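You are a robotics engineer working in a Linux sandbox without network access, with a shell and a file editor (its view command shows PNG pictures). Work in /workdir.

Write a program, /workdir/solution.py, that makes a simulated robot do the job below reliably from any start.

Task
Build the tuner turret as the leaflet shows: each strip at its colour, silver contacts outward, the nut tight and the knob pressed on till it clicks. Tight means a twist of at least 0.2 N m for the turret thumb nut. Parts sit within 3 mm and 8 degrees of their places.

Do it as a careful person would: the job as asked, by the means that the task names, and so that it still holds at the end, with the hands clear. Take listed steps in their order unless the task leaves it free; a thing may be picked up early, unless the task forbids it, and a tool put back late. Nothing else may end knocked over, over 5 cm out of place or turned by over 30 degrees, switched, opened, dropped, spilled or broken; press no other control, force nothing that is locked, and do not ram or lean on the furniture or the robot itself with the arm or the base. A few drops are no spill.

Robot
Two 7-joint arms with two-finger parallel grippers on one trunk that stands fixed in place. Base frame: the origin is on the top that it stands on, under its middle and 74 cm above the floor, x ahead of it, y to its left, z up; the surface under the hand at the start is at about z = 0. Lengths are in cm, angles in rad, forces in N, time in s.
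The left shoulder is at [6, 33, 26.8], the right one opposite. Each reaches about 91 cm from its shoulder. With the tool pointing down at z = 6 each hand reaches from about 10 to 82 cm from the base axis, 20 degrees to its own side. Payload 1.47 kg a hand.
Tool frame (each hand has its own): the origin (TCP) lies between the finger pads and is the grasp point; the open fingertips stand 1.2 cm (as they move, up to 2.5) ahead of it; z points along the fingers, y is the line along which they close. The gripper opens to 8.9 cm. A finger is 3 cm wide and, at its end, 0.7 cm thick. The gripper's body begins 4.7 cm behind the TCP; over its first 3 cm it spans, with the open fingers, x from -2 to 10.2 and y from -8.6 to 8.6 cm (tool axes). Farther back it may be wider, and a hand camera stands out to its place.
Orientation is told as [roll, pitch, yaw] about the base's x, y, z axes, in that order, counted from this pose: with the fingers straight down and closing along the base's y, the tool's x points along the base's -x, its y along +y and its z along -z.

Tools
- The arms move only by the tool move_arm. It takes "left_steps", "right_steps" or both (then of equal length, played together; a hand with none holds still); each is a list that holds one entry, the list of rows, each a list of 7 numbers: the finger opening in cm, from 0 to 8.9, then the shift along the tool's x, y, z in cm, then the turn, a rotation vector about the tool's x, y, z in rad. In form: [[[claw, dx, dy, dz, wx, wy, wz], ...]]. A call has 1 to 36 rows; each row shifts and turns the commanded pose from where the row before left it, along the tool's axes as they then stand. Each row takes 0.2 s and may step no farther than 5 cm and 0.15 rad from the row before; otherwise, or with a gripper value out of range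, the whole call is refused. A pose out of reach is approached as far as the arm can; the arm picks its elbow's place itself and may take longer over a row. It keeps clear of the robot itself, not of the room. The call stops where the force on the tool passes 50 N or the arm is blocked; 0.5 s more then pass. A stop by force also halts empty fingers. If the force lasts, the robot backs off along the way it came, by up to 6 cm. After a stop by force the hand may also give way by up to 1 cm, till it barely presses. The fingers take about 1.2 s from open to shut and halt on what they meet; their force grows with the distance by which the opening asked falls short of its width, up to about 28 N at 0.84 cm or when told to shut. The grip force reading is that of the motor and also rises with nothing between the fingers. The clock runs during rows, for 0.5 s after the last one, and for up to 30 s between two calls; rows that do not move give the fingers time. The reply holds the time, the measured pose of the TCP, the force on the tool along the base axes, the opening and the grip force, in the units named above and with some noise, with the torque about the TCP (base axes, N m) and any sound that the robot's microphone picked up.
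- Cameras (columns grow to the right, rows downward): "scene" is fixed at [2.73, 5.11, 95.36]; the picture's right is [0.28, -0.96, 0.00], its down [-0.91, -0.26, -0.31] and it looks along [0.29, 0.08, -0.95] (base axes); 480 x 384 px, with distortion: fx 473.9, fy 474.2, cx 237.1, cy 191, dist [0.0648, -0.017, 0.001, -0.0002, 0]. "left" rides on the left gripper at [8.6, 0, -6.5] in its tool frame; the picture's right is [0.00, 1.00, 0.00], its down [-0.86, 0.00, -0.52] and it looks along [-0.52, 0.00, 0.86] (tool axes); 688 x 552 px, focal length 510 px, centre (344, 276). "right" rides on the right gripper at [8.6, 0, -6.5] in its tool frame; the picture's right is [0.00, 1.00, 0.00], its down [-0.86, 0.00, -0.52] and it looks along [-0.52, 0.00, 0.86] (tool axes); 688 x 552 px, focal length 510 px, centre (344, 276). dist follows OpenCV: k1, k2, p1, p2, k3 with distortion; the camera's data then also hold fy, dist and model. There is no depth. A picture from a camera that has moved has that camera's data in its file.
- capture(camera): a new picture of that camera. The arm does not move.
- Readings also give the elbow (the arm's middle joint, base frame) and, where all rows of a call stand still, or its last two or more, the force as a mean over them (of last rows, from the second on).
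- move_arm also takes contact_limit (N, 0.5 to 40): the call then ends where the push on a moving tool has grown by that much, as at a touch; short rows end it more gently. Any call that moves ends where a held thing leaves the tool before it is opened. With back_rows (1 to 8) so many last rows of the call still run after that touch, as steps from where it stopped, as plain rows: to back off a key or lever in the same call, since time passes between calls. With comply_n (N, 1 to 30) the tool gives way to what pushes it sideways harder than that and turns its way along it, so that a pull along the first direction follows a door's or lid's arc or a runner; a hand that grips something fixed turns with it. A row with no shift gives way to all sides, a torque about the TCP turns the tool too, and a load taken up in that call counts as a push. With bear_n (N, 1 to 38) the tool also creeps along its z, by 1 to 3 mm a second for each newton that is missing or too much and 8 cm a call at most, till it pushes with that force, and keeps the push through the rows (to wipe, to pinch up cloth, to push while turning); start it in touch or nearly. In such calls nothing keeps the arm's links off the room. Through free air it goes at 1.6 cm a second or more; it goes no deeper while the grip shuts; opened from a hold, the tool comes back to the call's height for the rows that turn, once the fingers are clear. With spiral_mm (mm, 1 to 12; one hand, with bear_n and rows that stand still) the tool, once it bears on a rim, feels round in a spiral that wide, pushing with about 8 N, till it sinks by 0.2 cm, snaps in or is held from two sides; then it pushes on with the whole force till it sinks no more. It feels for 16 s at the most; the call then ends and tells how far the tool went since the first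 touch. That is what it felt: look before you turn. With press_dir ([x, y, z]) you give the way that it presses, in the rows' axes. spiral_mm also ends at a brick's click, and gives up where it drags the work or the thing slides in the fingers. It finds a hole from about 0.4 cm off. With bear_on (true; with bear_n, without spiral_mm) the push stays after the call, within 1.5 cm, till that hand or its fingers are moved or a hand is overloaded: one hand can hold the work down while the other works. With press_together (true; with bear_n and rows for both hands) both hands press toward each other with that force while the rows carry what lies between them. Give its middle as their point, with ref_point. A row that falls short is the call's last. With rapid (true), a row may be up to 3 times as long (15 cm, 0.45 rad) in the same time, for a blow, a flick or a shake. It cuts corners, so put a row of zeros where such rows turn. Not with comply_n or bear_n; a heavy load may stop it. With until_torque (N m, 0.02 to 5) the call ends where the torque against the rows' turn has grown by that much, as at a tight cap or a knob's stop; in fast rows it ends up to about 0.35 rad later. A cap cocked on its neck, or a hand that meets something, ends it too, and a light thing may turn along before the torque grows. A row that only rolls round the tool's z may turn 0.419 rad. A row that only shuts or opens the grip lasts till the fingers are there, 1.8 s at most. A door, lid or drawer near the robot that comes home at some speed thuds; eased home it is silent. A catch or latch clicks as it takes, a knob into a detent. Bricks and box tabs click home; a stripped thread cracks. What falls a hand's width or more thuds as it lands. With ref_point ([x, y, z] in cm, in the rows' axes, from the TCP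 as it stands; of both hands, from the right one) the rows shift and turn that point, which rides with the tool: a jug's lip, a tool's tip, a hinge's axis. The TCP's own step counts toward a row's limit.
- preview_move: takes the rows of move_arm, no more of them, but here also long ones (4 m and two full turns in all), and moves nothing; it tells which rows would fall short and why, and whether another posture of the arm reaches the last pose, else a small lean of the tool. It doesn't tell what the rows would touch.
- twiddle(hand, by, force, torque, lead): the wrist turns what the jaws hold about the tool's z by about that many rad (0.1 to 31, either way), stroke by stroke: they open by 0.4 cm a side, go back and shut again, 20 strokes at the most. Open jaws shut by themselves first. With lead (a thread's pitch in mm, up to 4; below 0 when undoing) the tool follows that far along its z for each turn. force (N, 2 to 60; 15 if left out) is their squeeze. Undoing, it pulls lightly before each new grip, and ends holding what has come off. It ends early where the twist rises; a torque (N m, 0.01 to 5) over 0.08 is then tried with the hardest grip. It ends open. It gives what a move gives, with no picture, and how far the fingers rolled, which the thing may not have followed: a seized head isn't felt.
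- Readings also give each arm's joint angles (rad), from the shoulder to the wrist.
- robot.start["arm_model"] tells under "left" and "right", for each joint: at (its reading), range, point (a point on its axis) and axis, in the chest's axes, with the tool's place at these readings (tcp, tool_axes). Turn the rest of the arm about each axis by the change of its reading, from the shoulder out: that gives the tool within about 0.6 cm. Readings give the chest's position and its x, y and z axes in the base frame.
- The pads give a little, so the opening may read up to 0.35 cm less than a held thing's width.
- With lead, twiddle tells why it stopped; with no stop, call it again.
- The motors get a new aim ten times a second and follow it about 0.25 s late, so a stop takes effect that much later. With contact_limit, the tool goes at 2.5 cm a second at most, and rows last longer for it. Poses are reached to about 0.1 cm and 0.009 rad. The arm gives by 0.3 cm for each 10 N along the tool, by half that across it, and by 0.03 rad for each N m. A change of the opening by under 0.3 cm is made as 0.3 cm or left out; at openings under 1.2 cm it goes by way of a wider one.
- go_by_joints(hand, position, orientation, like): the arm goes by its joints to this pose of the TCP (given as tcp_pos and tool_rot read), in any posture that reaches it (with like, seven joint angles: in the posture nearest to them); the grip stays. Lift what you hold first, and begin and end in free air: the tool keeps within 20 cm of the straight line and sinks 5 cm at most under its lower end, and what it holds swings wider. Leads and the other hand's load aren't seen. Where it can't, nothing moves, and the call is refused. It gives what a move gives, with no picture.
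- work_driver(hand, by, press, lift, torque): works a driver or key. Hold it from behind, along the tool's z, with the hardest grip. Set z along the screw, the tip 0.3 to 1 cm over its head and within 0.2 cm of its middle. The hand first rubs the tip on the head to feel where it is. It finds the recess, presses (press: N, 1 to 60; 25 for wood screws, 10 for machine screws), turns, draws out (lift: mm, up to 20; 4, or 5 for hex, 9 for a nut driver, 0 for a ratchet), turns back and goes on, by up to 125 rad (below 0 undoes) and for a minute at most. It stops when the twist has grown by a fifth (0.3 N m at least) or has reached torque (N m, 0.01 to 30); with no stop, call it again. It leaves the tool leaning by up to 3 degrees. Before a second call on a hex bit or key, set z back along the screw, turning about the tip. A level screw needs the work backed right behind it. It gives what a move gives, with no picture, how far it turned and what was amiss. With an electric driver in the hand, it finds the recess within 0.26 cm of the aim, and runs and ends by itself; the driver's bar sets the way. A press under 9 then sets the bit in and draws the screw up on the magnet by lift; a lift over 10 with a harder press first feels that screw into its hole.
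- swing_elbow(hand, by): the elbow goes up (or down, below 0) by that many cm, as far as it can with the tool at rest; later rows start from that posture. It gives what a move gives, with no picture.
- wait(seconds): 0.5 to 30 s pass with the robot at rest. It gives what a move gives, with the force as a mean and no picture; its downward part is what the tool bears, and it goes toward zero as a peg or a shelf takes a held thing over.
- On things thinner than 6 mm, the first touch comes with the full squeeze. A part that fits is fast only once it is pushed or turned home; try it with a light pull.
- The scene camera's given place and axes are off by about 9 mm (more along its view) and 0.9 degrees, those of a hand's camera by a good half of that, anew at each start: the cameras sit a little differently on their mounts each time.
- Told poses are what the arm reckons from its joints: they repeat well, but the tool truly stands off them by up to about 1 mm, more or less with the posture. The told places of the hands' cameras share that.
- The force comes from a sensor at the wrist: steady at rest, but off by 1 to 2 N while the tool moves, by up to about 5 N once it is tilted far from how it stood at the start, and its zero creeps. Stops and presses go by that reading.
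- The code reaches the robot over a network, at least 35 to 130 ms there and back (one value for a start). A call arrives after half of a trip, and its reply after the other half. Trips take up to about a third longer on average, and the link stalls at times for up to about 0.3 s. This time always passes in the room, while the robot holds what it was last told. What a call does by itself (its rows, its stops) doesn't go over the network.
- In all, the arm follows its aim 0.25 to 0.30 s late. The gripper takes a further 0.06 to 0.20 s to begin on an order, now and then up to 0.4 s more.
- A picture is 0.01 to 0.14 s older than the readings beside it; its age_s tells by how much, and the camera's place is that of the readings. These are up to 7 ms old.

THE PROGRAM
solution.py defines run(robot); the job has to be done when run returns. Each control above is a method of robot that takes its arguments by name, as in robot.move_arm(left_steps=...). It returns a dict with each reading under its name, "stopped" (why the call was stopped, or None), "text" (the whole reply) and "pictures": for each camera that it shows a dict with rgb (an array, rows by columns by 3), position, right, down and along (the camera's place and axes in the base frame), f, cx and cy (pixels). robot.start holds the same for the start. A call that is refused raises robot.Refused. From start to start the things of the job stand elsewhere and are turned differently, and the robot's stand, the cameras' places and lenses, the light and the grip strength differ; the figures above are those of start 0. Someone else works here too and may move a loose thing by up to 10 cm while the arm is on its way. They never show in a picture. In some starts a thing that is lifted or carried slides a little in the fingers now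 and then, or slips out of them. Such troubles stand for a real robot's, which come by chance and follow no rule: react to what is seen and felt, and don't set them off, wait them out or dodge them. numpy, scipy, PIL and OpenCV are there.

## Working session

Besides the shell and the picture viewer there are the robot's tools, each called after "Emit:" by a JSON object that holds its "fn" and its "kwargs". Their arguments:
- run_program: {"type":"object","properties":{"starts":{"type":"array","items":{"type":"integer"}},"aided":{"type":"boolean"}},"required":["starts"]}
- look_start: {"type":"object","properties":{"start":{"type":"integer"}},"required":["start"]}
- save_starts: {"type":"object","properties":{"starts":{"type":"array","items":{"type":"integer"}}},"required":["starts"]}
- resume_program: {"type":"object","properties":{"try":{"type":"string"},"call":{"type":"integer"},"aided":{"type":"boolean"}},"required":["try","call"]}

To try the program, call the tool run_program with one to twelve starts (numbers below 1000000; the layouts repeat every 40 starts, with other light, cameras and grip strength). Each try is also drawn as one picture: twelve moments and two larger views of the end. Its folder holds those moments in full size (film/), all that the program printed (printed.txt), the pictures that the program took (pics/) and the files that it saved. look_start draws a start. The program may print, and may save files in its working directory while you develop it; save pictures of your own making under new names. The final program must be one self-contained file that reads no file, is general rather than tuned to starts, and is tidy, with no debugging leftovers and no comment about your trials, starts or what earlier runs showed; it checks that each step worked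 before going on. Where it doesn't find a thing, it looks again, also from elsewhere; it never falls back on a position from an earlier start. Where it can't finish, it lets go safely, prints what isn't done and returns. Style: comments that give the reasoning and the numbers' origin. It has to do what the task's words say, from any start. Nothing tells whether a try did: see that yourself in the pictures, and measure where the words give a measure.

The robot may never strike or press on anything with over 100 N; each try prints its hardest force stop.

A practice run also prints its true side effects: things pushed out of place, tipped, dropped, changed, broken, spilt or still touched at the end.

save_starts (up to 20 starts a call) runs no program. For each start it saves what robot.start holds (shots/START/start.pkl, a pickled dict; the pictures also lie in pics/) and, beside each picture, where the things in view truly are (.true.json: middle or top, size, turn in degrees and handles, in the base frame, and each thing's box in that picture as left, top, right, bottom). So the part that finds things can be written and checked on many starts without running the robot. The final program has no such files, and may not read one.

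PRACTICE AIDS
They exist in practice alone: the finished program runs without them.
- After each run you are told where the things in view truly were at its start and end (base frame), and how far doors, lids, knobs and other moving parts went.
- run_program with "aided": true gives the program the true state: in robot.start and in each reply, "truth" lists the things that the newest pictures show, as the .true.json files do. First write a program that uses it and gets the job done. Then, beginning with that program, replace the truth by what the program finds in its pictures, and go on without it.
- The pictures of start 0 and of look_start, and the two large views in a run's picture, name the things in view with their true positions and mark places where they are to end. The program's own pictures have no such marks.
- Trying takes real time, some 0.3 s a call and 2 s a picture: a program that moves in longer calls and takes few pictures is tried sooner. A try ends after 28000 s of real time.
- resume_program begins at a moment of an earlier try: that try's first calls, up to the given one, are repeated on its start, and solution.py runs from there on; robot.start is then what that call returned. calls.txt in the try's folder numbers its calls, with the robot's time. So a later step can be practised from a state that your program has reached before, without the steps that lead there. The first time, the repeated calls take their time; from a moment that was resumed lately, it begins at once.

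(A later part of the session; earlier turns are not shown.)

```bash
cd /workdir && cat src/a_head.py src/d_view.py
```

```text
from collections import namedtuple
from functools import cached_property
from itertools import chain, islice, product

import cv2
import numpy as np
from scipy.optimize import least_squares, linear_sum_assignment
from scipy.spatial.transform import Rotation

PI = np.pi
UP = np.array([0.0, 0.0, 1.0])
HANDS = ("left", "right")


def other_hand(hand):
    return HANDS[1 - HANDS.index(hand)]


def turn(axis, angle):
    """Rotation matrices about base axis 0, 1 or 2, for one angle or an array of them."""
    angle = np.asarray(angle, float)
    i, j = (axis + 1) % 3, (axis + 2) % 3
    R = np.zeros(angle.shape + (3, 3))
    R[..., axis, axis] = 1
    R[..., i, i] = R[..., j, j] = np.cos(angle)
    R[..., j, i] = np.sin(angle)
    R[..., i, j] = -np.sin(angle)
    return R


def rotation(vector):
    return cv2.Rodrigues(np.asarray(vector, float))[0]


def rotation_vector(R):
    return Rotation.from_matrix(R).as_rotvec()


def wrap(angle, period=2 * PI):
    return (angle + period / 2) % period - period / 2


def heading(angle):
    return np.array([np.cos(angle), np.sin(angle), 0.0])


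def at_height(place, z):
    return np.array([place[0], place[1], z], float)


def norm(v):
    return np.linalg.norm(v, axis=-1)


TOOL_DOWN = np.diag([-1.0, 1.0, -1.0])      # the tool's axes at roll = pitch = yaw = 0


def tool_axes(yaw, pitch=0.0, roll=0.0):
    """The tool's axes; the camera then rides on the side that faces away from `yaw`."""
    return turn(2, yaw) @ turn(1, pitch) @ turn(0, roll) @ TOOL_DOWN


def tool_angles(R):
    return Rotation.from_matrix(R @ TOOL_DOWN).as_euler("xyz")
# ---------------------------------------------------------------------------------------------
# Pictures from the hand cameras.
# ---------------------------------------------------------------------------------------------

CAMERA_PLACE = np.array([8.6, 0.0, -6.5])
CAMERA_TILT = np.arcsin(0.517)              # the camera looks this far in from the tool's z
CAMERA_AXES = turn(1, -CAMERA_TILT) @ turn(2, PI / 2)


BENCH = np.array([85.0, 100.0, 84.0])       # the bench's green, to which all pictures are balanced


class Camera:
    """What has been learnt about one hand camera."""

    def __init__(self):
        self.mount = np.zeros(6)    # how far it sits off its told mounting: shift (tool axes), turn (its own)
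        self.gain = np.ones(3)      # takes out its brightness and colour cast

    def balance(self, image):
        red, green, blue = image[::4, ::4].reshape(-1, 3).T + 3
        greenish = (np.abs(np.log(green * green / (red * blue)) - 0.36) < 0.12) & (green > np.maximum(red, 30))
        if greenish.mean() > 0.08:
            self.gain = BENCH / np.median(image[::4, ::4].reshape(-1, 3)[greenish], 0)
        return (image * self.gain).astype(np.float32)


class View:
    """One picture and the tool pose it was taken from. A better calibration improves it later on."""

    def __init__(self, picture, tool_place, lens, opening):
        self.image = lens.balance(cv2.GaussianBlur(picture["rgb"].astype(np.float32), (0, 0), 0.7))
        self.size = np.array(self.image.shape[1::-1])
        self.focal, self.centre = picture["f"], np.array([picture["cx"], picture["cy"]]) - 0.5
        told = Rotation.from_matrix(np.array([picture["right"], picture["down"], picture["along"]]).T)
        self.tool_place, self.tool_axes = np.array(tool_place, float), told.as_matrix() @ CAMERA_AXES.T
        self.lens, self.opening = lens, opening

    @cached_property
    def tint(self):
        """log(green / red) and log(green / blue) of each pixel, which shadows leave as they are."""
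        logs = np.log(cv2.GaussianBlur(self.image, (0, 0), 0.6) + 3)
        return logs[..., 1:2] - logs[..., ::2]

    @cached_property
    def bench(self):
        """1 where the bare bench shows, else 0."""
        off = self.tint - np.log(BENCH[1] / BENCH[::2]) + 0.006
        return ((np.abs(off.sum(-1)) < 0.13) & (np.abs(off[..., 0] - off[..., 1]) < 0.13)
                & (self.image[..., 1] > 28) & (self.image[..., 1] < 190)).astype(np.float32)

    @cached_property
    def fingers(self):
        """1 where the hand's own fingers fill the picture."""
        mask = np.zeros(self.image.shape[:2], np.uint8)
        w, tip = self.opening / 2, np.interp(self.opening, [3, 6, 7.5, 8.9], [2.5, 2.15, 1.8, 1.2])
        # Half the width, outer side, rear and front of the pad, of its backing and of the knuckle.
        for half, outer, rear, front in ((1.55, 0.8, -5.6, 0.1), (0.9, 1.55, -6.0, -0.8), (1.6, 2.6, -7.0, -4.3)):
            for side in (1, -1):
                box = np.array([(x, side * (w + y), tip + z) for x in (-half, half)
                                for y in (-0.03, outer) for z in (rear, front)])
                corners = self.pixels(self.tool_place + box @ self.tool_axes.T)
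                cv2.fillConvexPoly(mask, cv2.convexHull(np.round(corners).astype(np.int32)), 1)
        # Before the calibration the fingers may show 30 pixels off.
        return cv2.dilate(mask, np.ones((5, 5) if self.lens.mount.any() else (61, 61), np.uint8))

    def camera(self):
        return (self.tool_place + self.tool_axes @ (CAMERA_PLACE + self.lens.mount[:3]),
                self.tool_axes @ CAMERA_AXES @ rotation(self.lens.mount[3:]))

    def pixels(self, points):
        place, axes = self.camera()
        local = (points - place) @ axes
        return self.centre + self.focal * local[..., :2] / np.maximum(local[..., 2:], 0.1)

    def points(self, pixels, z):
        """Where the rays through these pixels meet the level z."""
        place, axes = self.camera()
        flat = (np.asarray(pixels, float) - self.centre) / self.focal
        rays = np.concatenate([flat, np.ones(flat.shape[:-1] + (1,))], -1) @ axes.T
        return place + rays * (z - place[2]) / np.minimum(rays[..., 2:], -1e-3)

    def sample(self, pixels, image=None):
        image = self.image if image is None else image
        flat = np.asarray(pixels, np.float32).reshape(-1, 2)
        padded = np.resize(flat, (len(flat) // 1000 + 1, 1000, 2))      # remap wants short sides
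        values = cv2.remap(image, padded, None, cv2.INTER_LINEAR, borderMode=cv2.BORDER_REPLICATE)
        return values.reshape((-1,) + image.shape[2:])[:len(flat)].reshape(pixels.shape[:-1] + image.shape[2:])

    def shows(self, pixels):
        """Which of these pixels lie in the picture and beside the fingers."""
        return ((pixels > 3) & (pixels < self.size - 4)).all(-1) & (self.sample(pixels, self.fingers) == 0)

    def edges(self, pixels, normals, reach):
        """How far along each normal the likeliest edge lies, how strong it is and whether there is one."""
        steps = np.arange(-reach - 1, reach + 1.01, 0.5)
        across = pixels[:, None] + normals[:, None] * steps[:, None]
        sideways = normals[:, None, ::-1] * [-1, 1]
        profile = sum(self.sample(across + k * sideways) for k in (-1, 0, 1)) / 3
        slope, steps = norm(profile[:, 2:] - profile[:, :-2]), steps[1:-1]
        best = (slope * np.exp(-0.5 * (steps / reach) ** 2))[:, 1:-1].argmax(1) + 1
        before, peak, after = (slope[np.arange(len(best)), best + k] for k in (-1, 0, 1))
        offset = steps[best] + 0.25 * (before - after) / np.minimum(before - 2 * peak + after, -1e-6)
        return offset, peak, (peak >= before) & (peak >= after) & (peak > 4)


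def edge_pixels(view, points, tangents):
    pixels = view.pixels(points)
    along = view.pixels(points + 0.01 * tangents) - pixels
    return pixels, along[..., ::-1] * [1, -1] / (norm(along)[..., None] + 1e-12)


def fit(views, model, guess, reaches=(6, 4, 2.5, 2), doubt=None):
    """Adjusts a model's numbers till its edges lie on those in the pictures.

    model(numbers, view) gives edge points, their tangents and which of them nothing hides; `doubt`
    is how far each number may be from its guess. Returns the numbers and the share of the edge
    points in sight that were met to within a pixel."""
    guess = numbers = np.array(guess, float)
    for reach in reaches:
        marks, in_sight = [], 0
        for view in views:
            points, tangents, free = model(numbers, view)
            pixels, normals = edge_pixels(view, points, tangents)
            offset, _, found = view.edges(pixels, normals, reach)
            free = free & view.shows(pixels)
            in_sight += free.sum()
            use = free & found
            marks.append((use, normals[use], (pixels + normals * offset[:, None])[use]))
        if sum(use.sum() for use, _, _ in marks) < 12:
            return numbers, 0.0

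        def misses(trial):
            return np.concatenate([((view.pixels(model(trial, view)[0][use]) - marked) * normals).sum(1)
                                   for view, (use, normals, marked) in zip(views, marks)])

        def residuals(trial):
            miss, scale = misses(trial), max(0.4, reach / 5)
            soft = np.sign(miss) * scale * np.sqrt(np.log1p((miss / scale) ** 2))   # stray edges count little
            return soft if doubt is None else np.r_[soft, (trial - guess) / doubt]

        numbers = least_squares(residuals, numbers, x_scale="jac", max_nfev=8).x
    return numbers, (np.abs(misses(numbers)) < 1.0).sum() / in_sight


def sweep(view, points, tangents, shifts):
    """For each shift of these edge points, how well they lie on edges in the picture (0 to 1)."""
    pixels, normals = edge_pixels(view, points + shifts[:, None], tangents)
    slope = norm(view.sample(pixels + normals) - view.sample(pixels - normals))
    shown = view.shows(pixels)
    return (shown * slope / (slope + 15)).sum(1) / np.maximum(shown.sum(1), 0.4 * len(points))


def grid(reach, step):
    """Shifts along the bench that fill a square."""
    ticks = np.arange(-round(reach / step), round(reach / step) + 1) * step
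    return np.stack(np.broadcast_arrays(ticks[:, None], ticks[None], 0.0), -1)


def circle(radius, z, count, x=0.0):
    angles = np.arange(count) * 2 * PI / count
    out = np.c_[np.cos(angles), np.sin(angles), np.zeros(count)]
    return radius * out + [x, 0, z], np.cross(UP, out)


def line(start, end, count):
    start, end = np.array(start, float), np.array(end, float)
    share = (np.arange(count) + 1.0)[:, None] / (count + 1)
    return start + share * (end - start), np.tile((end - start) / norm(end - start), (count, 1))


def rectangle(x, y, z, half_x, half_y, count):
    corners = [(x + a * half_x, y + b * half_y, z) for a, b in ((-1, -1), (1, -1), (1, 1), (-1, 1))]
    return joined(*(line(corners[k - 1], corners[k], count) for k in range(4)))


def joined(*outlines):
    return tuple(np.vstack(arrays) for arrays in zip(*outlines))


def placed(outline, place, R):
    return outline[0] @ R.T + place, outline[1] @ R.T


def hidden(points, eye, centre, cylinders):
    """Which points upright cylinders (radius, low, high) about `centre` hide from the eye."""
    ray = eye - points
    nearest = ((centre[:2] - points[..., :2]) * ray[..., :2]).sum(-1) / (norm(ray[..., :2]) ** 2 + 1e-9)
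    result = np.zeros(points.shape[:-1], bool)
    for radius, low, high in cylinders:
        enter, leave = (np.clip((centre[2] + z - points[..., 2]) / ray[..., 2], 0, 1) for z in (low, high))
        closest = points[..., :2] + np.clip(nearest, enter, leave)[..., None] * ray[..., :2]
        result |= (leave > enter + 1e-4) & (norm(closest - centre[:2]) < radius)
    return result


def look_pose(target, distance, yaw, slant=0.0, spin=0.0):
    """The tool pose in which the camera looks at `target`, `slant` off the vertical toward `yaw`.

    `spin` turns the hand about the line of sight."""
    R = tool_axes(yaw, CAMERA_TILT - slant) @ rotation(spin * CAMERA_AXES[:, 2])
    return target - R @ (distance * CAMERA_AXES[:, 2] + CAMERA_PLACE), R


def find_wall(view):
    """The y at which the green bench meets the brown wall on its left, or None."""
    red, green = view.image[..., 0], view.image[..., 1]
    bench = cv2.erode((green > 1.06 * red).astype(np.uint8), np.ones((5, 5), np.uint8)) > 0
    wood = cv2.blur((red > 1.2 * green).astype(np.float32), (15, 1)) > 0.9
    rows, columns = np.nonzero(bench[:, :-16] & ~bench[:, 1:-15] & wood[:, 16:])
    y = view.points(np.c_[columns + 2.5, rows], 0.0)[:, 1]
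    y = y[(y > SHOULDER["left"][1] + 8) & (y < 120)]
    if len(y) < 60:
        return None
    support = (np.abs(y[:, None] - y[None]) < 1.0).sum(1)
    return float(np.median(y[np.abs(y - y[support.argmax()]) < 1.0])) if support.max() >= 60 else None
```

```bash
cd /workdir && cat src/f_rig.py; cat dev/S.py dev/x_drop.py dev/rep.sh
```

```text
# ---------------------------------------------------------------------------------------------
# The robot, with its commanded poses and what is known of the room.
# ---------------------------------------------------------------------------------------------

# An idle arm stands tall with its hand high in front; the left one leans away from the wall.
PARKING = {"left": np.array([-1.57, 0.25, 1.4, 0.7, 0.0, 1.3, 0.0]),
           "right": np.array([-0.1, -0.4, 0.0, 1.3, 0.0, 1.8, 0.0])}
LEG = np.array([0.45] * 6 + [1.0])      # over longer legs the robot may pick another posture than the one asked for
STILL = [0.0] * 6
AWKWARD = 4.0               # the cost of a tight posture or of turning the wrist over; plain moves cost 1 to 3

# A posture in which an arm may arrive at a pose; `choice` tells the caller which of its wishes that is.
Stop = namedtuple("Stop", "cost hand posture pose choice")


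class Trouble(Exception):
    """A step didn't work out."""


class Setback(Trouble):
    """A step failed in a way that a new look and a new try may mend."""


class Slip(Setback):
    """A held thing is gone; `place` is where its underside was due by then."""

    def __init__(self, thing, place):
        super().__init__(f"the {thing.name} slipped out of the fingers")
        self.place = place


def toil(start, goal):
    """The cost of going from one posture to others. Turning the wrist over swings the hand wide."""
    return norm((goal - start) * JOINT_WEIGHT) + AWKWARD * (goal[..., 5] * start[5] < 0)


class Rig:
    def __init__(self, robot):
        self.robot, self.now = robot, robot.start
        self.aim = {hand: self.pose(hand) for hand in HANDS}
        self.claw = {hand: min(8.9, self.opening(hand)) for hand in HANDS}
        self.holds = {}                     # what each hand carries
        self.lens = {hand: Camera() for hand in HANDS}
        self.parked = set()
        self.shunned = []                   # stops from which the hand didn't get down to a thing
        self.busy = "left"                  # the hand that travelled last
        self.way_up = UP                    # and the way by which it has to leave the work, for 1 cm up
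        self.wall = None
        # Until the leaflet is found, all the room in which it may stand counts as taken.
        self.solids = {"leaflet": Solid((75, 0), LEAFLET_TOP, half=(38, 150), lean=0.4, gap=1.0)}

    def pose(self, hand):
        roll, pitch, yaw = self.now[hand + "_tool_rot"]
        return np.array(self.now[hand + "_tcp_pos"], float), tool_axes(yaw, pitch, roll)

    def joints(self, hand):
        return np.array(self.now[hand + "_joint angles"]) * SIGN[hand]

    def opening(self, hand):
        return self.now[hand + "_opening"]

    def call(self, control, **arguments):
        """Works one of the robot's controls, and notices when a held thing is gone."""
        self.now = getattr(self.robot, control)(**arguments)
        for hand, hold in list(self.holds.items()):
            if self.opening(hand) < hold.thing.width - 0.5:
                del self.holds[hand]
                self.aim[hand] = self.pose(hand)
                raise Slip(hold.thing, hold.underside(self.pose(hand)))
        return self.now

    def view(self, hand, picture):
        return View(picture, self.pose(hand)[0], self.lens[hand], self.opening(hand))

    def look(self, hand):
        """A picture, taken once the arm has settled so that the pose read belongs to it."""
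        self.call("wait", seconds=0.5)
        reply = self.robot.capture(camera=hand)
        keep(self, hand, reply)
        return self.view(hand, reply["pictures"][hand])

    # ----- Straight moves -----

    def rows(self, hand, rows, **options):
        """Plays rows and keeps track of the commanded pose, from which the next rows count."""
        self.parked.discard(hand)
        self.claw[hand] = rows[-1][0]
        reply = self.call("move_arm", **{hand + "_steps": [[[float(v) for v in row] for row in rows]]}, **options)
        place, R = self.aim[hand]
        for row in rows:
            place, R = place + R @ row[1:4], R @ rotation(row[4:])
        self.aim[hand] = place, R
        if reply["stopped"] or "bear_n" in options or norm(self.pose(hand)[0] - place) > 0.5:
            self.aim[hand] = self.pose(hand)
        return reply

    def glide(self, hand, place, R=None, claw=None, step=3.0, **options):
        """Moves the tool along a straight line, in rows of `step` cm at most."""
        start, axes = self.aim[hand]
        shift = np.asarray(place, float) - start
        spin = np.zeros(3) if R is None else rotation_vector(axes.T @ R)
        count = int(np.clip(np.ceil(max(norm(shift) / step, norm(spin) / 0.12)), 1, 36))
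        claw = self.claw[hand] if claw is None else claw
        return self.rows(hand, [[claw, *((axes @ rotation(spin * k / count)).T @ shift / count), *(spin / count)]
                                for k in range(count)], **options)

    def rise(self, hand):
        """Takes the hand up to where it and its load may travel."""
        place, R = self.aim[hand]
        balls = self.tool_balls(hand)
        lift = TRAVEL_FLOOR + 0.6 - (place[2] + balls[:, :3] @ R[2] - balls[:, 3]).min()
        if lift > 2.5:
            self.glide(hand, place + 2 * self.way_up, step=1.0)     # gently while it is between other things
        if lift > 0.3:
            self.glide(hand, place + lift * self.way_up)
        self.way_up = UP

    def swivel(self, hand, angle):
        """Rolls the hand by this much, to the side with more room."""
        rolls = np.array([angle, -angle])
        spare = self.space(hand).margins(self.joints(hand) + rolls[:, None] * np.eye(7)[6], low=True).min(1)
        self.glide(hand, self.aim[hand][0], self.aim[hand][1] @ turn(2, rolls[spare.argmax()]))

    def grip(self, hand, claw):
        self.rows(hand, [[claw, *STILL]])
        return self.opening(hand)

    # ----- Ways through free air -----

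    def tool_balls(self, hand):
        balls = hand_balls(min(8.9, self.opening(hand)))
        return np.vstack([balls, self.holds[hand].balls()]) if hand in self.holds else balls

    def space(self, hand, claw=None, planning=False):
        """What this arm has to keep clear of; for `planning` the other arm counts as parked."""
        other = other_hand(hand)
        centres, radii, _ = arm_balls(other, PARKING[other] if planning else self.joints(other), self.tool_balls(other))
        others = np.vstack([np.c_[centres[0], radii], column_balls(other)])
        return Space(hand, self.tool_balls(hand) if claw is None else hand_balls(claw), others, self.wall,
                     list(self.solids.values()))

    def stops(self, hands, choices, claw=None, cost=0.0, roll=0.0):
        """All postures that serve one of the choices; the less room they leave, the more they cost.

        Each choice is a list of tool poses: where to arrive, then where to go on to in straight lines."""
        found = []
        for hand in hands:
            space = self.space(hand, claw, planning=True)
            found += [Stop(cost + 0.4 * max(0, 3 - spare) + AWKWARD * (spare < 0.7), hand, q, poses[0], choice)
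                      for choice, poses in choices.items() for q, spare in zip(*space.options(poses, roll)) if spare >= 0]
        return [stop._replace(cost=stop.cost + AWKWARD * sum(
            other.hand == stop.hand and norm(other.posture - stop.posture) < 0.9 for other in self.shunned)) for stop in found]

    def travel(self, tiers, claw=None):
        """Takes a hand to the best stop that it can get to, and returns that stop or None.

        `tiers` yields lists of stops; a later one is only worked out if nothing good came before."""
        def effort(stop):
            share = 1.0 if stop.hand in self.holds else 0.6
            return stop.cost + share * toil(self.joints(stop.hand), stop.posture) + (other_hand(stop.hand) not in self.parked)

        stops, tries = [], 16
        for tier in chain(tiers, [None]):
            stops += tier or []
            while stops and tries:
                stop = min(stops, key=effort)
                if tier is not None and stop.cost >= AWKWARD:
                    break
                self.park(other_hand(stop.hand))
                if claw is not None and abs(claw - self.claw[stop.hand]) > 0.01:
                    self.grip(stop.hand, claw)
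                log("travel", stop.hand, round(stop.cost, 1), round(effort(stop), 1), stop.posture)
                self.busy, start = stop.hand, self.joints(stop.hand)
                if self.go(stop.hand, stop.posture, stop.pose):
                    return stop
                tries -= 1
                if self.now["stopped"] or norm(self.joints(stop.hand) - start) < 0.05:
                    stops = [s for s in stops if s.hand != stop.hand or norm(s.posture - stop.posture) > 0.5]
        return None

    def park(self, hand):
        for attempt in range(6):
            if hand in self.parked:
                return
            now = self.joints(hand)
            goal = np.r_[PARKING[hand][:6], np.clip(now[6], -2.5, 2.5) * (1 - attempt / 5)]
            if now[5] < 0 and attempt < 3:          # a wrist that is turned over may stay so
                goal[4:6] = 2.6 * np.sign(now[4]), -1.3
            if self.go(hand, goal, tool_pose(hand, goal)):
                self.parked.add(hand)
        if hand not in self.parked:
            raise Trouble(f"the {hand} arm can't get out of the way")

    def go(self, hand, goal, goal_pose):
        """Goes to a posture, in legs so short that the robot keeps to the planned way."""
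        way = self.space(hand).route(self.joints(hand), goal)
        if way is None:
            log("no route")
            return False
        self.parked.discard(hand)
        legs = [q for a, b in zip(way, way[1:]) for q in np.linspace(a, b, int(np.abs((b - a) / LEG).max()) + 2)[1:]]
        return all(self.leg(hand, q, goal_pose if q is legs[-1] else tool_pose(hand, q)) for q in legs)

    def leg(self, hand, q, pose, halvings=2):
        """Tells whether the arm got to this posture. A leg that is refused is often taken in halves."""
        try:
            reply = self.call("go_by_joints", hand=hand, position=pose[0].tolist(),
                              orientation=tool_angles(pose[1]).tolist(), like=(q * SIGN[hand]).tolist())
        except self.robot.Refused as refusal:
            log("refused", hand, self.joints(hand), q, refusal)
            half = (self.joints(hand) + q) / 2
            return (halvings > 0 and self.leg(hand, half, tool_pose(hand, half), halvings - 1)
                    and self.leg(hand, q, pose, halvings - 1))
        self.aim[hand] = self.pose(hand) if reply["stopped"] else pose
        log("leg", hand, "off", np.abs(self.joints(hand) - q).max().round(2), pose[0], self.space(hand).margins(self.joints(hand))[0].min().round(1))
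        if reply["stopped"] and hand in self.holds:
            self.grip(hand, 0.0)            # shows whether the load is still there
        # With the wrist straight, joints 5 and 7 trade angles freely; so the links' places are compared.
        planned, reached = arm_balls(hand, np.array([q, self.joints(hand)]), hand_balls(0))[0]
        return not reply["stopped"] and norm(reached - planned).max() < 5
import glob as _g, pickle, sys
for _f in sorted(_g.glob('/workdir/src/*.py')): exec(compile(open(_f).read(),_f,'exec'))
np.set_printoptions(precision=2,suppress=True,linewidth=200)
def log(*a): pass
def start(s): return pickle.load(open(f'/workdir/shots/{s}/start.pkl','rb'))
def keep(*a): pass
def load(f,lens=None,own=True):
    f=sorted(_g.glob(f))[0]; d=pickle.load(open(f[:-4]+'.pkl','rb')); d['pic']['rgb']=cv2.imread(f[:-4]+'.png')[:,:,::-1]
    if lens is None:
        lens=Camera(); lens.gain=d['gain']
        if own: lens.mount=d['mount']
    v=View(d['pic'],d['tcp'],lens,d['opening']); v.truth={t['name']:t for t in d['truth'] or []}; v.hand=d['hand']; v.file=f; v.q=d['q']; v.hold=d.get('hold'); return v
def show(v,gam=0.8): return np.ascontiguousarray((255*np.clip(v.image[:,:,::-1]/230,0,1)**gam).astype(np.uint8))
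def sheet(ims,cols,name='/workdir/viz/t.png',sc=1):
    ims=[cv2.resize(i,None,fx=sc,fy=sc,interpolation=cv2.INTER_AREA if sc<1 else cv2.INTER_CUBIC) for i in ims]
    H=max(i.shape[0] for i in ims); W=max(i.shape[1] for i in ims)
    ims=[cv2.copyMakeBorder(i,0,H-i.shape[0],0,W-i.shape[1],0) for i in ims]
    while len(ims)%cols: ims.append(ims[0]*0)
    cv2.imwrite(name,np.vstack([np.hstack(ims[i:i+cols]) for i in range(0,len(ims),cols)]))
def old(f,lens):
    f=sorted(_g.glob(f))[0]; d=pickle.load(open(f,'rb')); v=View(d,d['tcp'],lens,d['open']); v.file=f; return v
def overlay(v,X,free=None,box=None,sc=3,gam=0.7,col=(0,255,0)):
    px=v.pixels(X); ok=v.shows(px)&(True if free is None else free); px=px[ok]
    if box is None:
        c=(px.min(0)+px.max(0))/2; h=(px.max(0)-px.min(0)).max()/2+12; box=(c[0],c[1],h)
    if sc>20: sc=sc/(2*box[2])
    n=int(round(2*box[2]*sc)); M=np.array([[sc,0,n/2-sc*box[0]],[0,sc,n/2-sc*box[1]]])
    im=cv2.warpAffine(show(v,gam),M,(n,n),flags=cv2.INTER_CUBIC)
    for p in px@M[:,:2].T+M[:,2]: cv2.circle(im,tuple(np.round(p*8).astype(int)),8,col,-1,cv2.LINE_AA,3)
    return im
def layout(s):
    L=pickle.load(open('/workdir/dev/layouts.pkl','rb'))[s%40]
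    L['drum']=np.array([22. if L['drum'][0]<24.5 else 27.,round((L['wall']-48.7)/5)*5+3,PI]); return L
class Fake:
    class Refused(Exception): pass
    def __init__(s,k): s.start=start(k)
def tag(*a): pass
def compare(*a): pass
GRID={c:(x,y) for x,row in zip((-5,0,5),(('purple','pink','green','brown'),('black','yellow','white','red'),('orange','grey','teal','blue'))) for y,c in zip((-6,-2,2,6),row)}
def offline(s):
    L=layout(s); job=Job(Fake(s%40)); rig=job.rig; rig.wall=L['wall']; job.drum=L['drum']; T=L['T']
    rig.solids=dict(n=Solid(job.drum[:2]+[40,-100],LEAFLET_TOP,half=(46,50)),spindle=Solid(job.drum,SPINDLE_TOP,radius=0.3,gap=0.0),drum=Solid(job.drum,9.7,radius=4.5))
    rig.claw={'left':3,'right':3}
    for hand in HANDS:
        st=rig.stops([hand],{k:[(at_height(job.drum,21.5)+2*heading(yaw),tool_axes(yaw))] for k,yaw in enumerate(YAWS)},6.0)
        if len({s.choice for s in st if s.cost<AWKWARD})>=4: job.drums[hand]=job.drum
    t=T['yellow channel strip']; yaw=np.radians(t['yaw']-90); c=np.array(t['centre'])-turn(2,yaw)@[*GRID['yellow'],3.4]; job.block=np.r_[c[:2],yaw]
    rig.solids['block']=Solid(c,HEAD_TOP,half=BLOCK_HALF,yaw=yaw)
    for th in job.strips:
        th.place=c+turn(2,yaw)@[*GRID[STRIPS[th.slot]],0]; th.yaw=yaw
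        t=T.get(STRIPS[th.slot]+' channel strip'); assert t is None or norm(th.place[:2]-t['centre'][:2])<0.4,(th.name,th.place,t)
    for th in PARTS:
        t=[t for n,t in T.items() if th.name.split()[-1] in n]; th.place=at_height(t[0]['centre'],0) if t else None
    return job
def run(robot):
    job=Job(robot); rig=job.rig; job.prepare()
    rng=np.random.default_rng(int(abs(sum(robot.start['right_tcp_pos']))*100+job.block[0]*1000)); odd=rng.integers(2)
    rise=rig.rise
    for strip in job.strips:
        tag(strip.name)
        try:
            if strip.slot%2==odd: job.fit(strip); continue
            h=rng.choice([rng.uniform(3,17),17.6],p=[0.65,0.35])
            def part_rise(hand):
                rig.glide(hand,rig.aim[hand][0]+2*UP,step=1.0); rig.glide(hand,rig.aim[hand][0]+(h-2)*UP)
            rig.rise=part_rise
            try: hold=job.fetch(strip)
            finally: rig.rise=rise
            hand=hold.hand; share=0
            if h>17.5:
                share=rng.uniform(0.1,1.0)
                go=rig.go
                def part_go(hand,goal,pose):
                    way=rig.space(hand).route(rig.joints(hand),goal)
                    if way is None: return False
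                    q=way[0]+(way[1]-way[0])*share
                    return go(hand,q,tool_pose(hand,q))
                rig.go=part_go
                try: job.carry(hold,*job.seats(strip))
                finally: rig.go=go
            spot=hold.underside(rig.pose(hand)); del rig.holds[hand]
            rig.rows(hand,[[2.2,*(rng.normal(size=2)*0.1),0,*(rng.normal(size=3)*0.01)]]); rig.rise(hand)
            tag('drop'+STRIPS[strip.slot]); y0=rng.integers(4)
            for k in range(3):
                job.look_at(at_height(spot,2),32,YAWS[(y0+4*k+np.arange(3))%12],0.4)
            t=truth_of(strip,TRUTH); log('DROP',strip.name,'h',round(h,1),round(share,2),spot,t['centre'],t['yaw'],t['tilt'],t.get('foot_top_z'),'block',job.block,'drum',job.drum)
        except Trouble as e:
            log('TROUBLE',e)
            for hold in list(rig.holds.values()): del rig.holds[hold.hand]
            rig.grip(rig.busy,3.0); rig.rise(rig.busy)
    pickle.dump(dict(block=job.block,sockets=job.sockets,drum=job.drum,wall=rig.wall),open('job.pkl','wb'))
#!/bin/bash
# short report of runs
for d in "$@"; do echo "## $d $(cat $d/printed.txt | cut -c1-300 | tail -4)"; 
grep -h "SETBACK\|SLID\|LOST\|^refused\|no route\|stopped.*blocked\|^search\|^leg.*off \(0\.[3-9]\|[1-9]\)\|^lift \(0\.[3-9]\|[1-9]\)" $d/log.txt | grep -v "^search.*\(1\.0\|0\.[89]\)[0-9]*), arr" | cut -c1-200 | head -${N:-14}
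echo "spirals $(grep -c spiral_mm $d/log.txt) legs $(grep -c '^leg' $d/log.txt) twiddles $(grep -c twiddle $d/log.txt) firm $(grep until_torque $d/log.txt | grep -c stopped)/$(grep -c until_torque $d/log.txt) snap $(grep -c snap $d/log.txt) thud $(grep -c thud $d/log.txt)"; done
```

```bash
cd /workdir && cat src/c_room.py
```

```text
# ---------------------------------------------------------------------------------------------
# The room and the ways through it. The robot keeps clear of itself but not of the room, and its
# left elbow works a hand's width from a wall, so every posture and every way is checked here.
# ---------------------------------------------------------------------------------------------

MAST_BALLS = np.array(_balls(0, ((0, 0, 0), (0, 0, 2), 5.2), ((0, 0, 7), (0, 0, 7), 4.0),
                             ((-9, 0, 11), (3.5, 0, 11), 3.0), ((-1, 0, 14), (-16, 0, 72), 2.6),
                             ((-12, 0, 80), (-12, 0, 80), 10.0)))[:, 1:]
TRAVEL_FLOOR = 17.5         # between places all of the hand stays above the 16.2 cm spindle
# The back wall stands 66 cm or more ahead, and no work lies farther than 50 cm; nor any to the
# right of the right arm's elbow.
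FARTHEST, RIGHTMOST = 61.0, -80.0
JOINT_WEIGHT = np.array([1.0, 1.0, 0.8, 0.8, 0.5, 0.5, 0.3])
# Under way the robot's elbow strays up to 0.1 rad from the plan; the first counts of Space.margins allow for that.
UNDER_WAY = (2.5, 1.5, 0.0, 0.0, 1.0, 1.5, 1.5)
ROLLS = np.arange(-2.95, 2.95, 0.0125)


class Solid:
    """An upright box with rounded corners, from which the arms keep `gap` cm away.

    `lean` tips it backward by that much for each cm up."""

    def __init__(self, place, top, radius=0.0, half=(0.0, 0.0), yaw=0.0, lean=0.0, gap=0.3):
        self.place, self.top, self.radius, self.gap = at_height(place, 0), top, radius, gap
        self.half, self.axes, self.lean = np.array(half), turn(2, yaw), lean

    def distance(self, points):
        local = (points - self.place) @ self.axes
        local[..., 0] -= self.lean * local[..., 2]
        outside = np.abs(local[..., :2]) - self.half
        aside = norm(np.maximum(outside, 0)) + np.minimum(outside.max(-1), 0) - self.radius
        aside /= np.hypot(1, self.lean)
        above = local[..., 2] - self.top
        return np.where((aside > 0) & (above > 0), np.hypot(aside, above), np.maximum(aside, above))


def column_balls(hand):
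    """The column that an arm stands on, its foot and the sockets at its back."""
    x, y, _ = SHOULDER[hand]
    return np.array(_balls(0, ((x, y, 3), (x, y, 11), 5.2), ((x, y, -3), (x, y, -3), 7.5),
                           ((x - 7, y, 4), (x - 7, y, 7), 3.5)))[:, 1:]


def ball_gaps(centres, radii, others):
    """The least gap of each of n sets of balls to the fixed balls `others` (rows x, y, z, radius)."""
    square = (centres ** 2).sum(-1)[..., None] + (others[:, :3] ** 2).sum(-1) - 2 * centres @ others[:, :3].T
    return (np.sqrt(np.maximum(square, 0)) - radii[:, None] - others[:, 3]).min((1, 2))


class Space:
    """What one arm has to keep clear of while the other stands still."""

    def __init__(self, hand, tool_balls, other_balls, wall, solids):
        self.hand, self.tool_balls, self.wall, self.solids = hand, tool_balls, wall, solids
        self.other, self.column = other_balls, column_balls(hand)
        link = np.r_[ARM_BALLS[:, 0], np.full(len(tool_balls), 6)]
        self.pairs = np.nonzero((link[None] - link[:, None] >= 3) | ((link[:, None] == 4) & (link[None] == 6)))
        # The robot refuses to bring its wrist within about 3 cm of its own upper arm, and its hand within 2.
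        self.pair_gaps = np.where(link[self.pairs[0]] < 3, np.where(link[self.pairs[1]] < 6, 3.5, 2.2), 1.0)

    def margins(self, q, low=False):
        """For n postures, what there is to spare on each count; below 0 means too close, 3 is ample.

        `low` is for the straight moves down to the work, where the fingers go between things."""
        q = np.atleast_2d(q)
        centres, radii, link = arm_balls(self.hand, q, self.tool_balls)
        i, j = self.pairs
        outer = link >= 3
        bulky = outer & np.r_[np.ones(len(ARM_BALLS), bool), self.tool_balls[:, 2] < -3] if low else outer
        lowest = (centres[..., 2] - radii)[:, bulky].min(1)
        # The robot itself lifts an elbow that is less than about 16 cm over its shoulder.
        origins = link_frames(self.hand, q)[0] - SHOULDER[self.hand]
        elbow, line = origins[:, 3], origins[:, 4] / norm(origins[:, 4])[:, None]
        along = (elbow * line).sum(1)
        highest = along * line[:, 2] + np.sqrt(np.maximum(0, (norm(elbow) ** 2 - along ** 2) * (1 - line[:, 2] ** 2)))
        to_wall = self.wall - centres[..., 1] - radii
        counts = [to_wall[:, link < 5].min(1) - 3.0, to_wall[:, link >= 5].min(1) - 1.5,
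                  (np.minimum(FARTHEST - centres[..., 0], centres[..., 1] - RIGHTMOST) - radii).min(1),
                  (norm(centres[:, i] - centres[:, j]) - radii[i] - radii[j] - self.pair_gaps).min(1),
                  ball_gaps(centres[:, outer], radii[outer], np.vstack([self.column, MAST_BALLS])) - 1.0,
                  ball_gaps(centres[:, ~outer], radii[~outer], MAST_BALLS) - 2.0,
                  ball_gaps(centres, radii, self.other) - 2.5,
                  10 * (lowest - (1.0 if low else TRAVEL_FLOOR)),
                  15 * (np.minimum(q - JOINT_LOW, JOINT_HIGH - q).min(1) - 0.12),
                  15 * (2.6 - np.abs(q[:, 0] + q[:, 2])),       # the forearm never swings round behind the robot
                  elbow[:, 2] - np.minimum(16.0, highest - 2.0)]
        counts += [4 * ((s.distance(centres[:, bulky]) - radii[bulky]).min(1) - s.gap) for s in self.solids]
        return np.stack(counts, 1)

    def options(self, poses, roll=0.0):
        """Postures for the first of these tool poses from which the hand can go straight on to the
        others and there turn its last joint by `roll`, with the least margin that each meets."""
        q = postures(self.hand, *poses[0], ROLLS)
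        q = q[link_frames(self.hand, q)[0][:, 3, 2] > 28] if len(q) else q
        if not len(q):
            return q, np.zeros(0)
        q = q[np.unique(np.round(q / 0.2), axis=0, return_index=True)[1]]
        spare = self.margins(q, low=poses[0][0][2] < TRAVEL_FLOOR).min(1)
        q, spare = q[spare > -1], spare[spare > -1]
        now = q
        for place, R in poses[1:]:
            after = postures(self.hand, place, R, ROLLS)
            if not len(after) or not len(q):
                return q[:0], spare[:0]
            # In move_arm the joints change as little as they can.
            change = norm(after[None] - now[:, None])
            now = after[change.argmin(1)]
            spare = np.minimum(spare, np.minimum(self.margins(now, low=True).min(1), 10 * (1.0 - change.min(1))))
        for angle in np.arange(roll, 0, -0.4) if len(q) else ():
            spare = np.minimum(spare, self.margins(now + angle * np.eye(7)[6], low=True).min(1))
        return q, spare

    def route(self, start, goal):
        """Postures that lead from start to goal by straight, clear lines of the joints, or None."""
        ends = self.margins([start, goal])
        wanted = np.r_[UNDER_WAY, np.zeros(ends.shape[1] - len(UNDER_WAY))]

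        def reach(a, b):
            """The last clear posture on the line from a to b."""
            q = np.linspace(a, b, int(np.abs((b - a) * JOINT_WEIGHT).max() / 0.04) + 2)
            # From a tight end the room has to grow, by 2 cm for each rad.
            grown = ends + 2.0 * np.sign(wanted) * norm((q[:, None] - [start, goal]) * JOINT_WEIGHT)[..., None]
            clear = (self.margins(q) >= np.minimum(grown.min(1), wanted) - 0.15).all(1)
            return b if clear.all() else q[max(0, clear.argmin() - 2)]

        if reach(start, goal) is goal:
            return [start, goal]
        rng = np.random.default_rng(int(1000 * abs(start.sum())))
        trees = [[[start]], [[goal]]]           # two random trees; each node is its way from the root

        def grow(tree, aim):
            way = min(tree, key=lambda w: norm((w[-1] - aim) * JOINT_WEIGHT))
            end = reach(way[-1], aim)
            if end is aim or norm(end - way[-1]) > 0.1:
                tree.append(way + [end])
                return tree[-1]
            return way

        for attempt in range(800):
            aim = start + (goal - start) * rng.uniform() + rng.normal(size=7) * min(1.5, 0.3 + attempt / 60)
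            near, far = trees[attempt % 2], trees[1 - attempt % 2]
            first = grow(near, np.clip(aim, JOINT_LOW, JOINT_HIGH))
            second = grow(far, first[-1])
            if second[-1] is first[-1]:
                break
        else:
            return None
        way = first + second[-2::-1]
        way = way[::-1] if attempt % 2 else way
        for _ in range(40):                     # cut corners
            if len(way) < 3:
                break
            i, j = np.sort(rng.choice(len(way) - 1, 2, replace=False))
            a, b = (way[k] + (way[k + 1] - way[k]) * rng.choice([0, rng.uniform(), 1]) for k in (i, j))
            if norm(b - a) > 0.05 and reach(a, b) is b:
                way = way[:i + 1] + [a, b] + way[j + 1:]
                way = [q for k, q in enumerate(way) if k == 0 or norm(q - way[k - 1]) > 1e-9]
        short = [way[0]]
        while short[-1] is not way[-1]:         # and drop the stops that aren't needed
            k = next(k for k, q in enumerate(way) if q is short[-1])
            short.append(next((q for q in way[:k + 1:-1] if reach(short[-1], q) is q), way[k + 1]))
        return short
```

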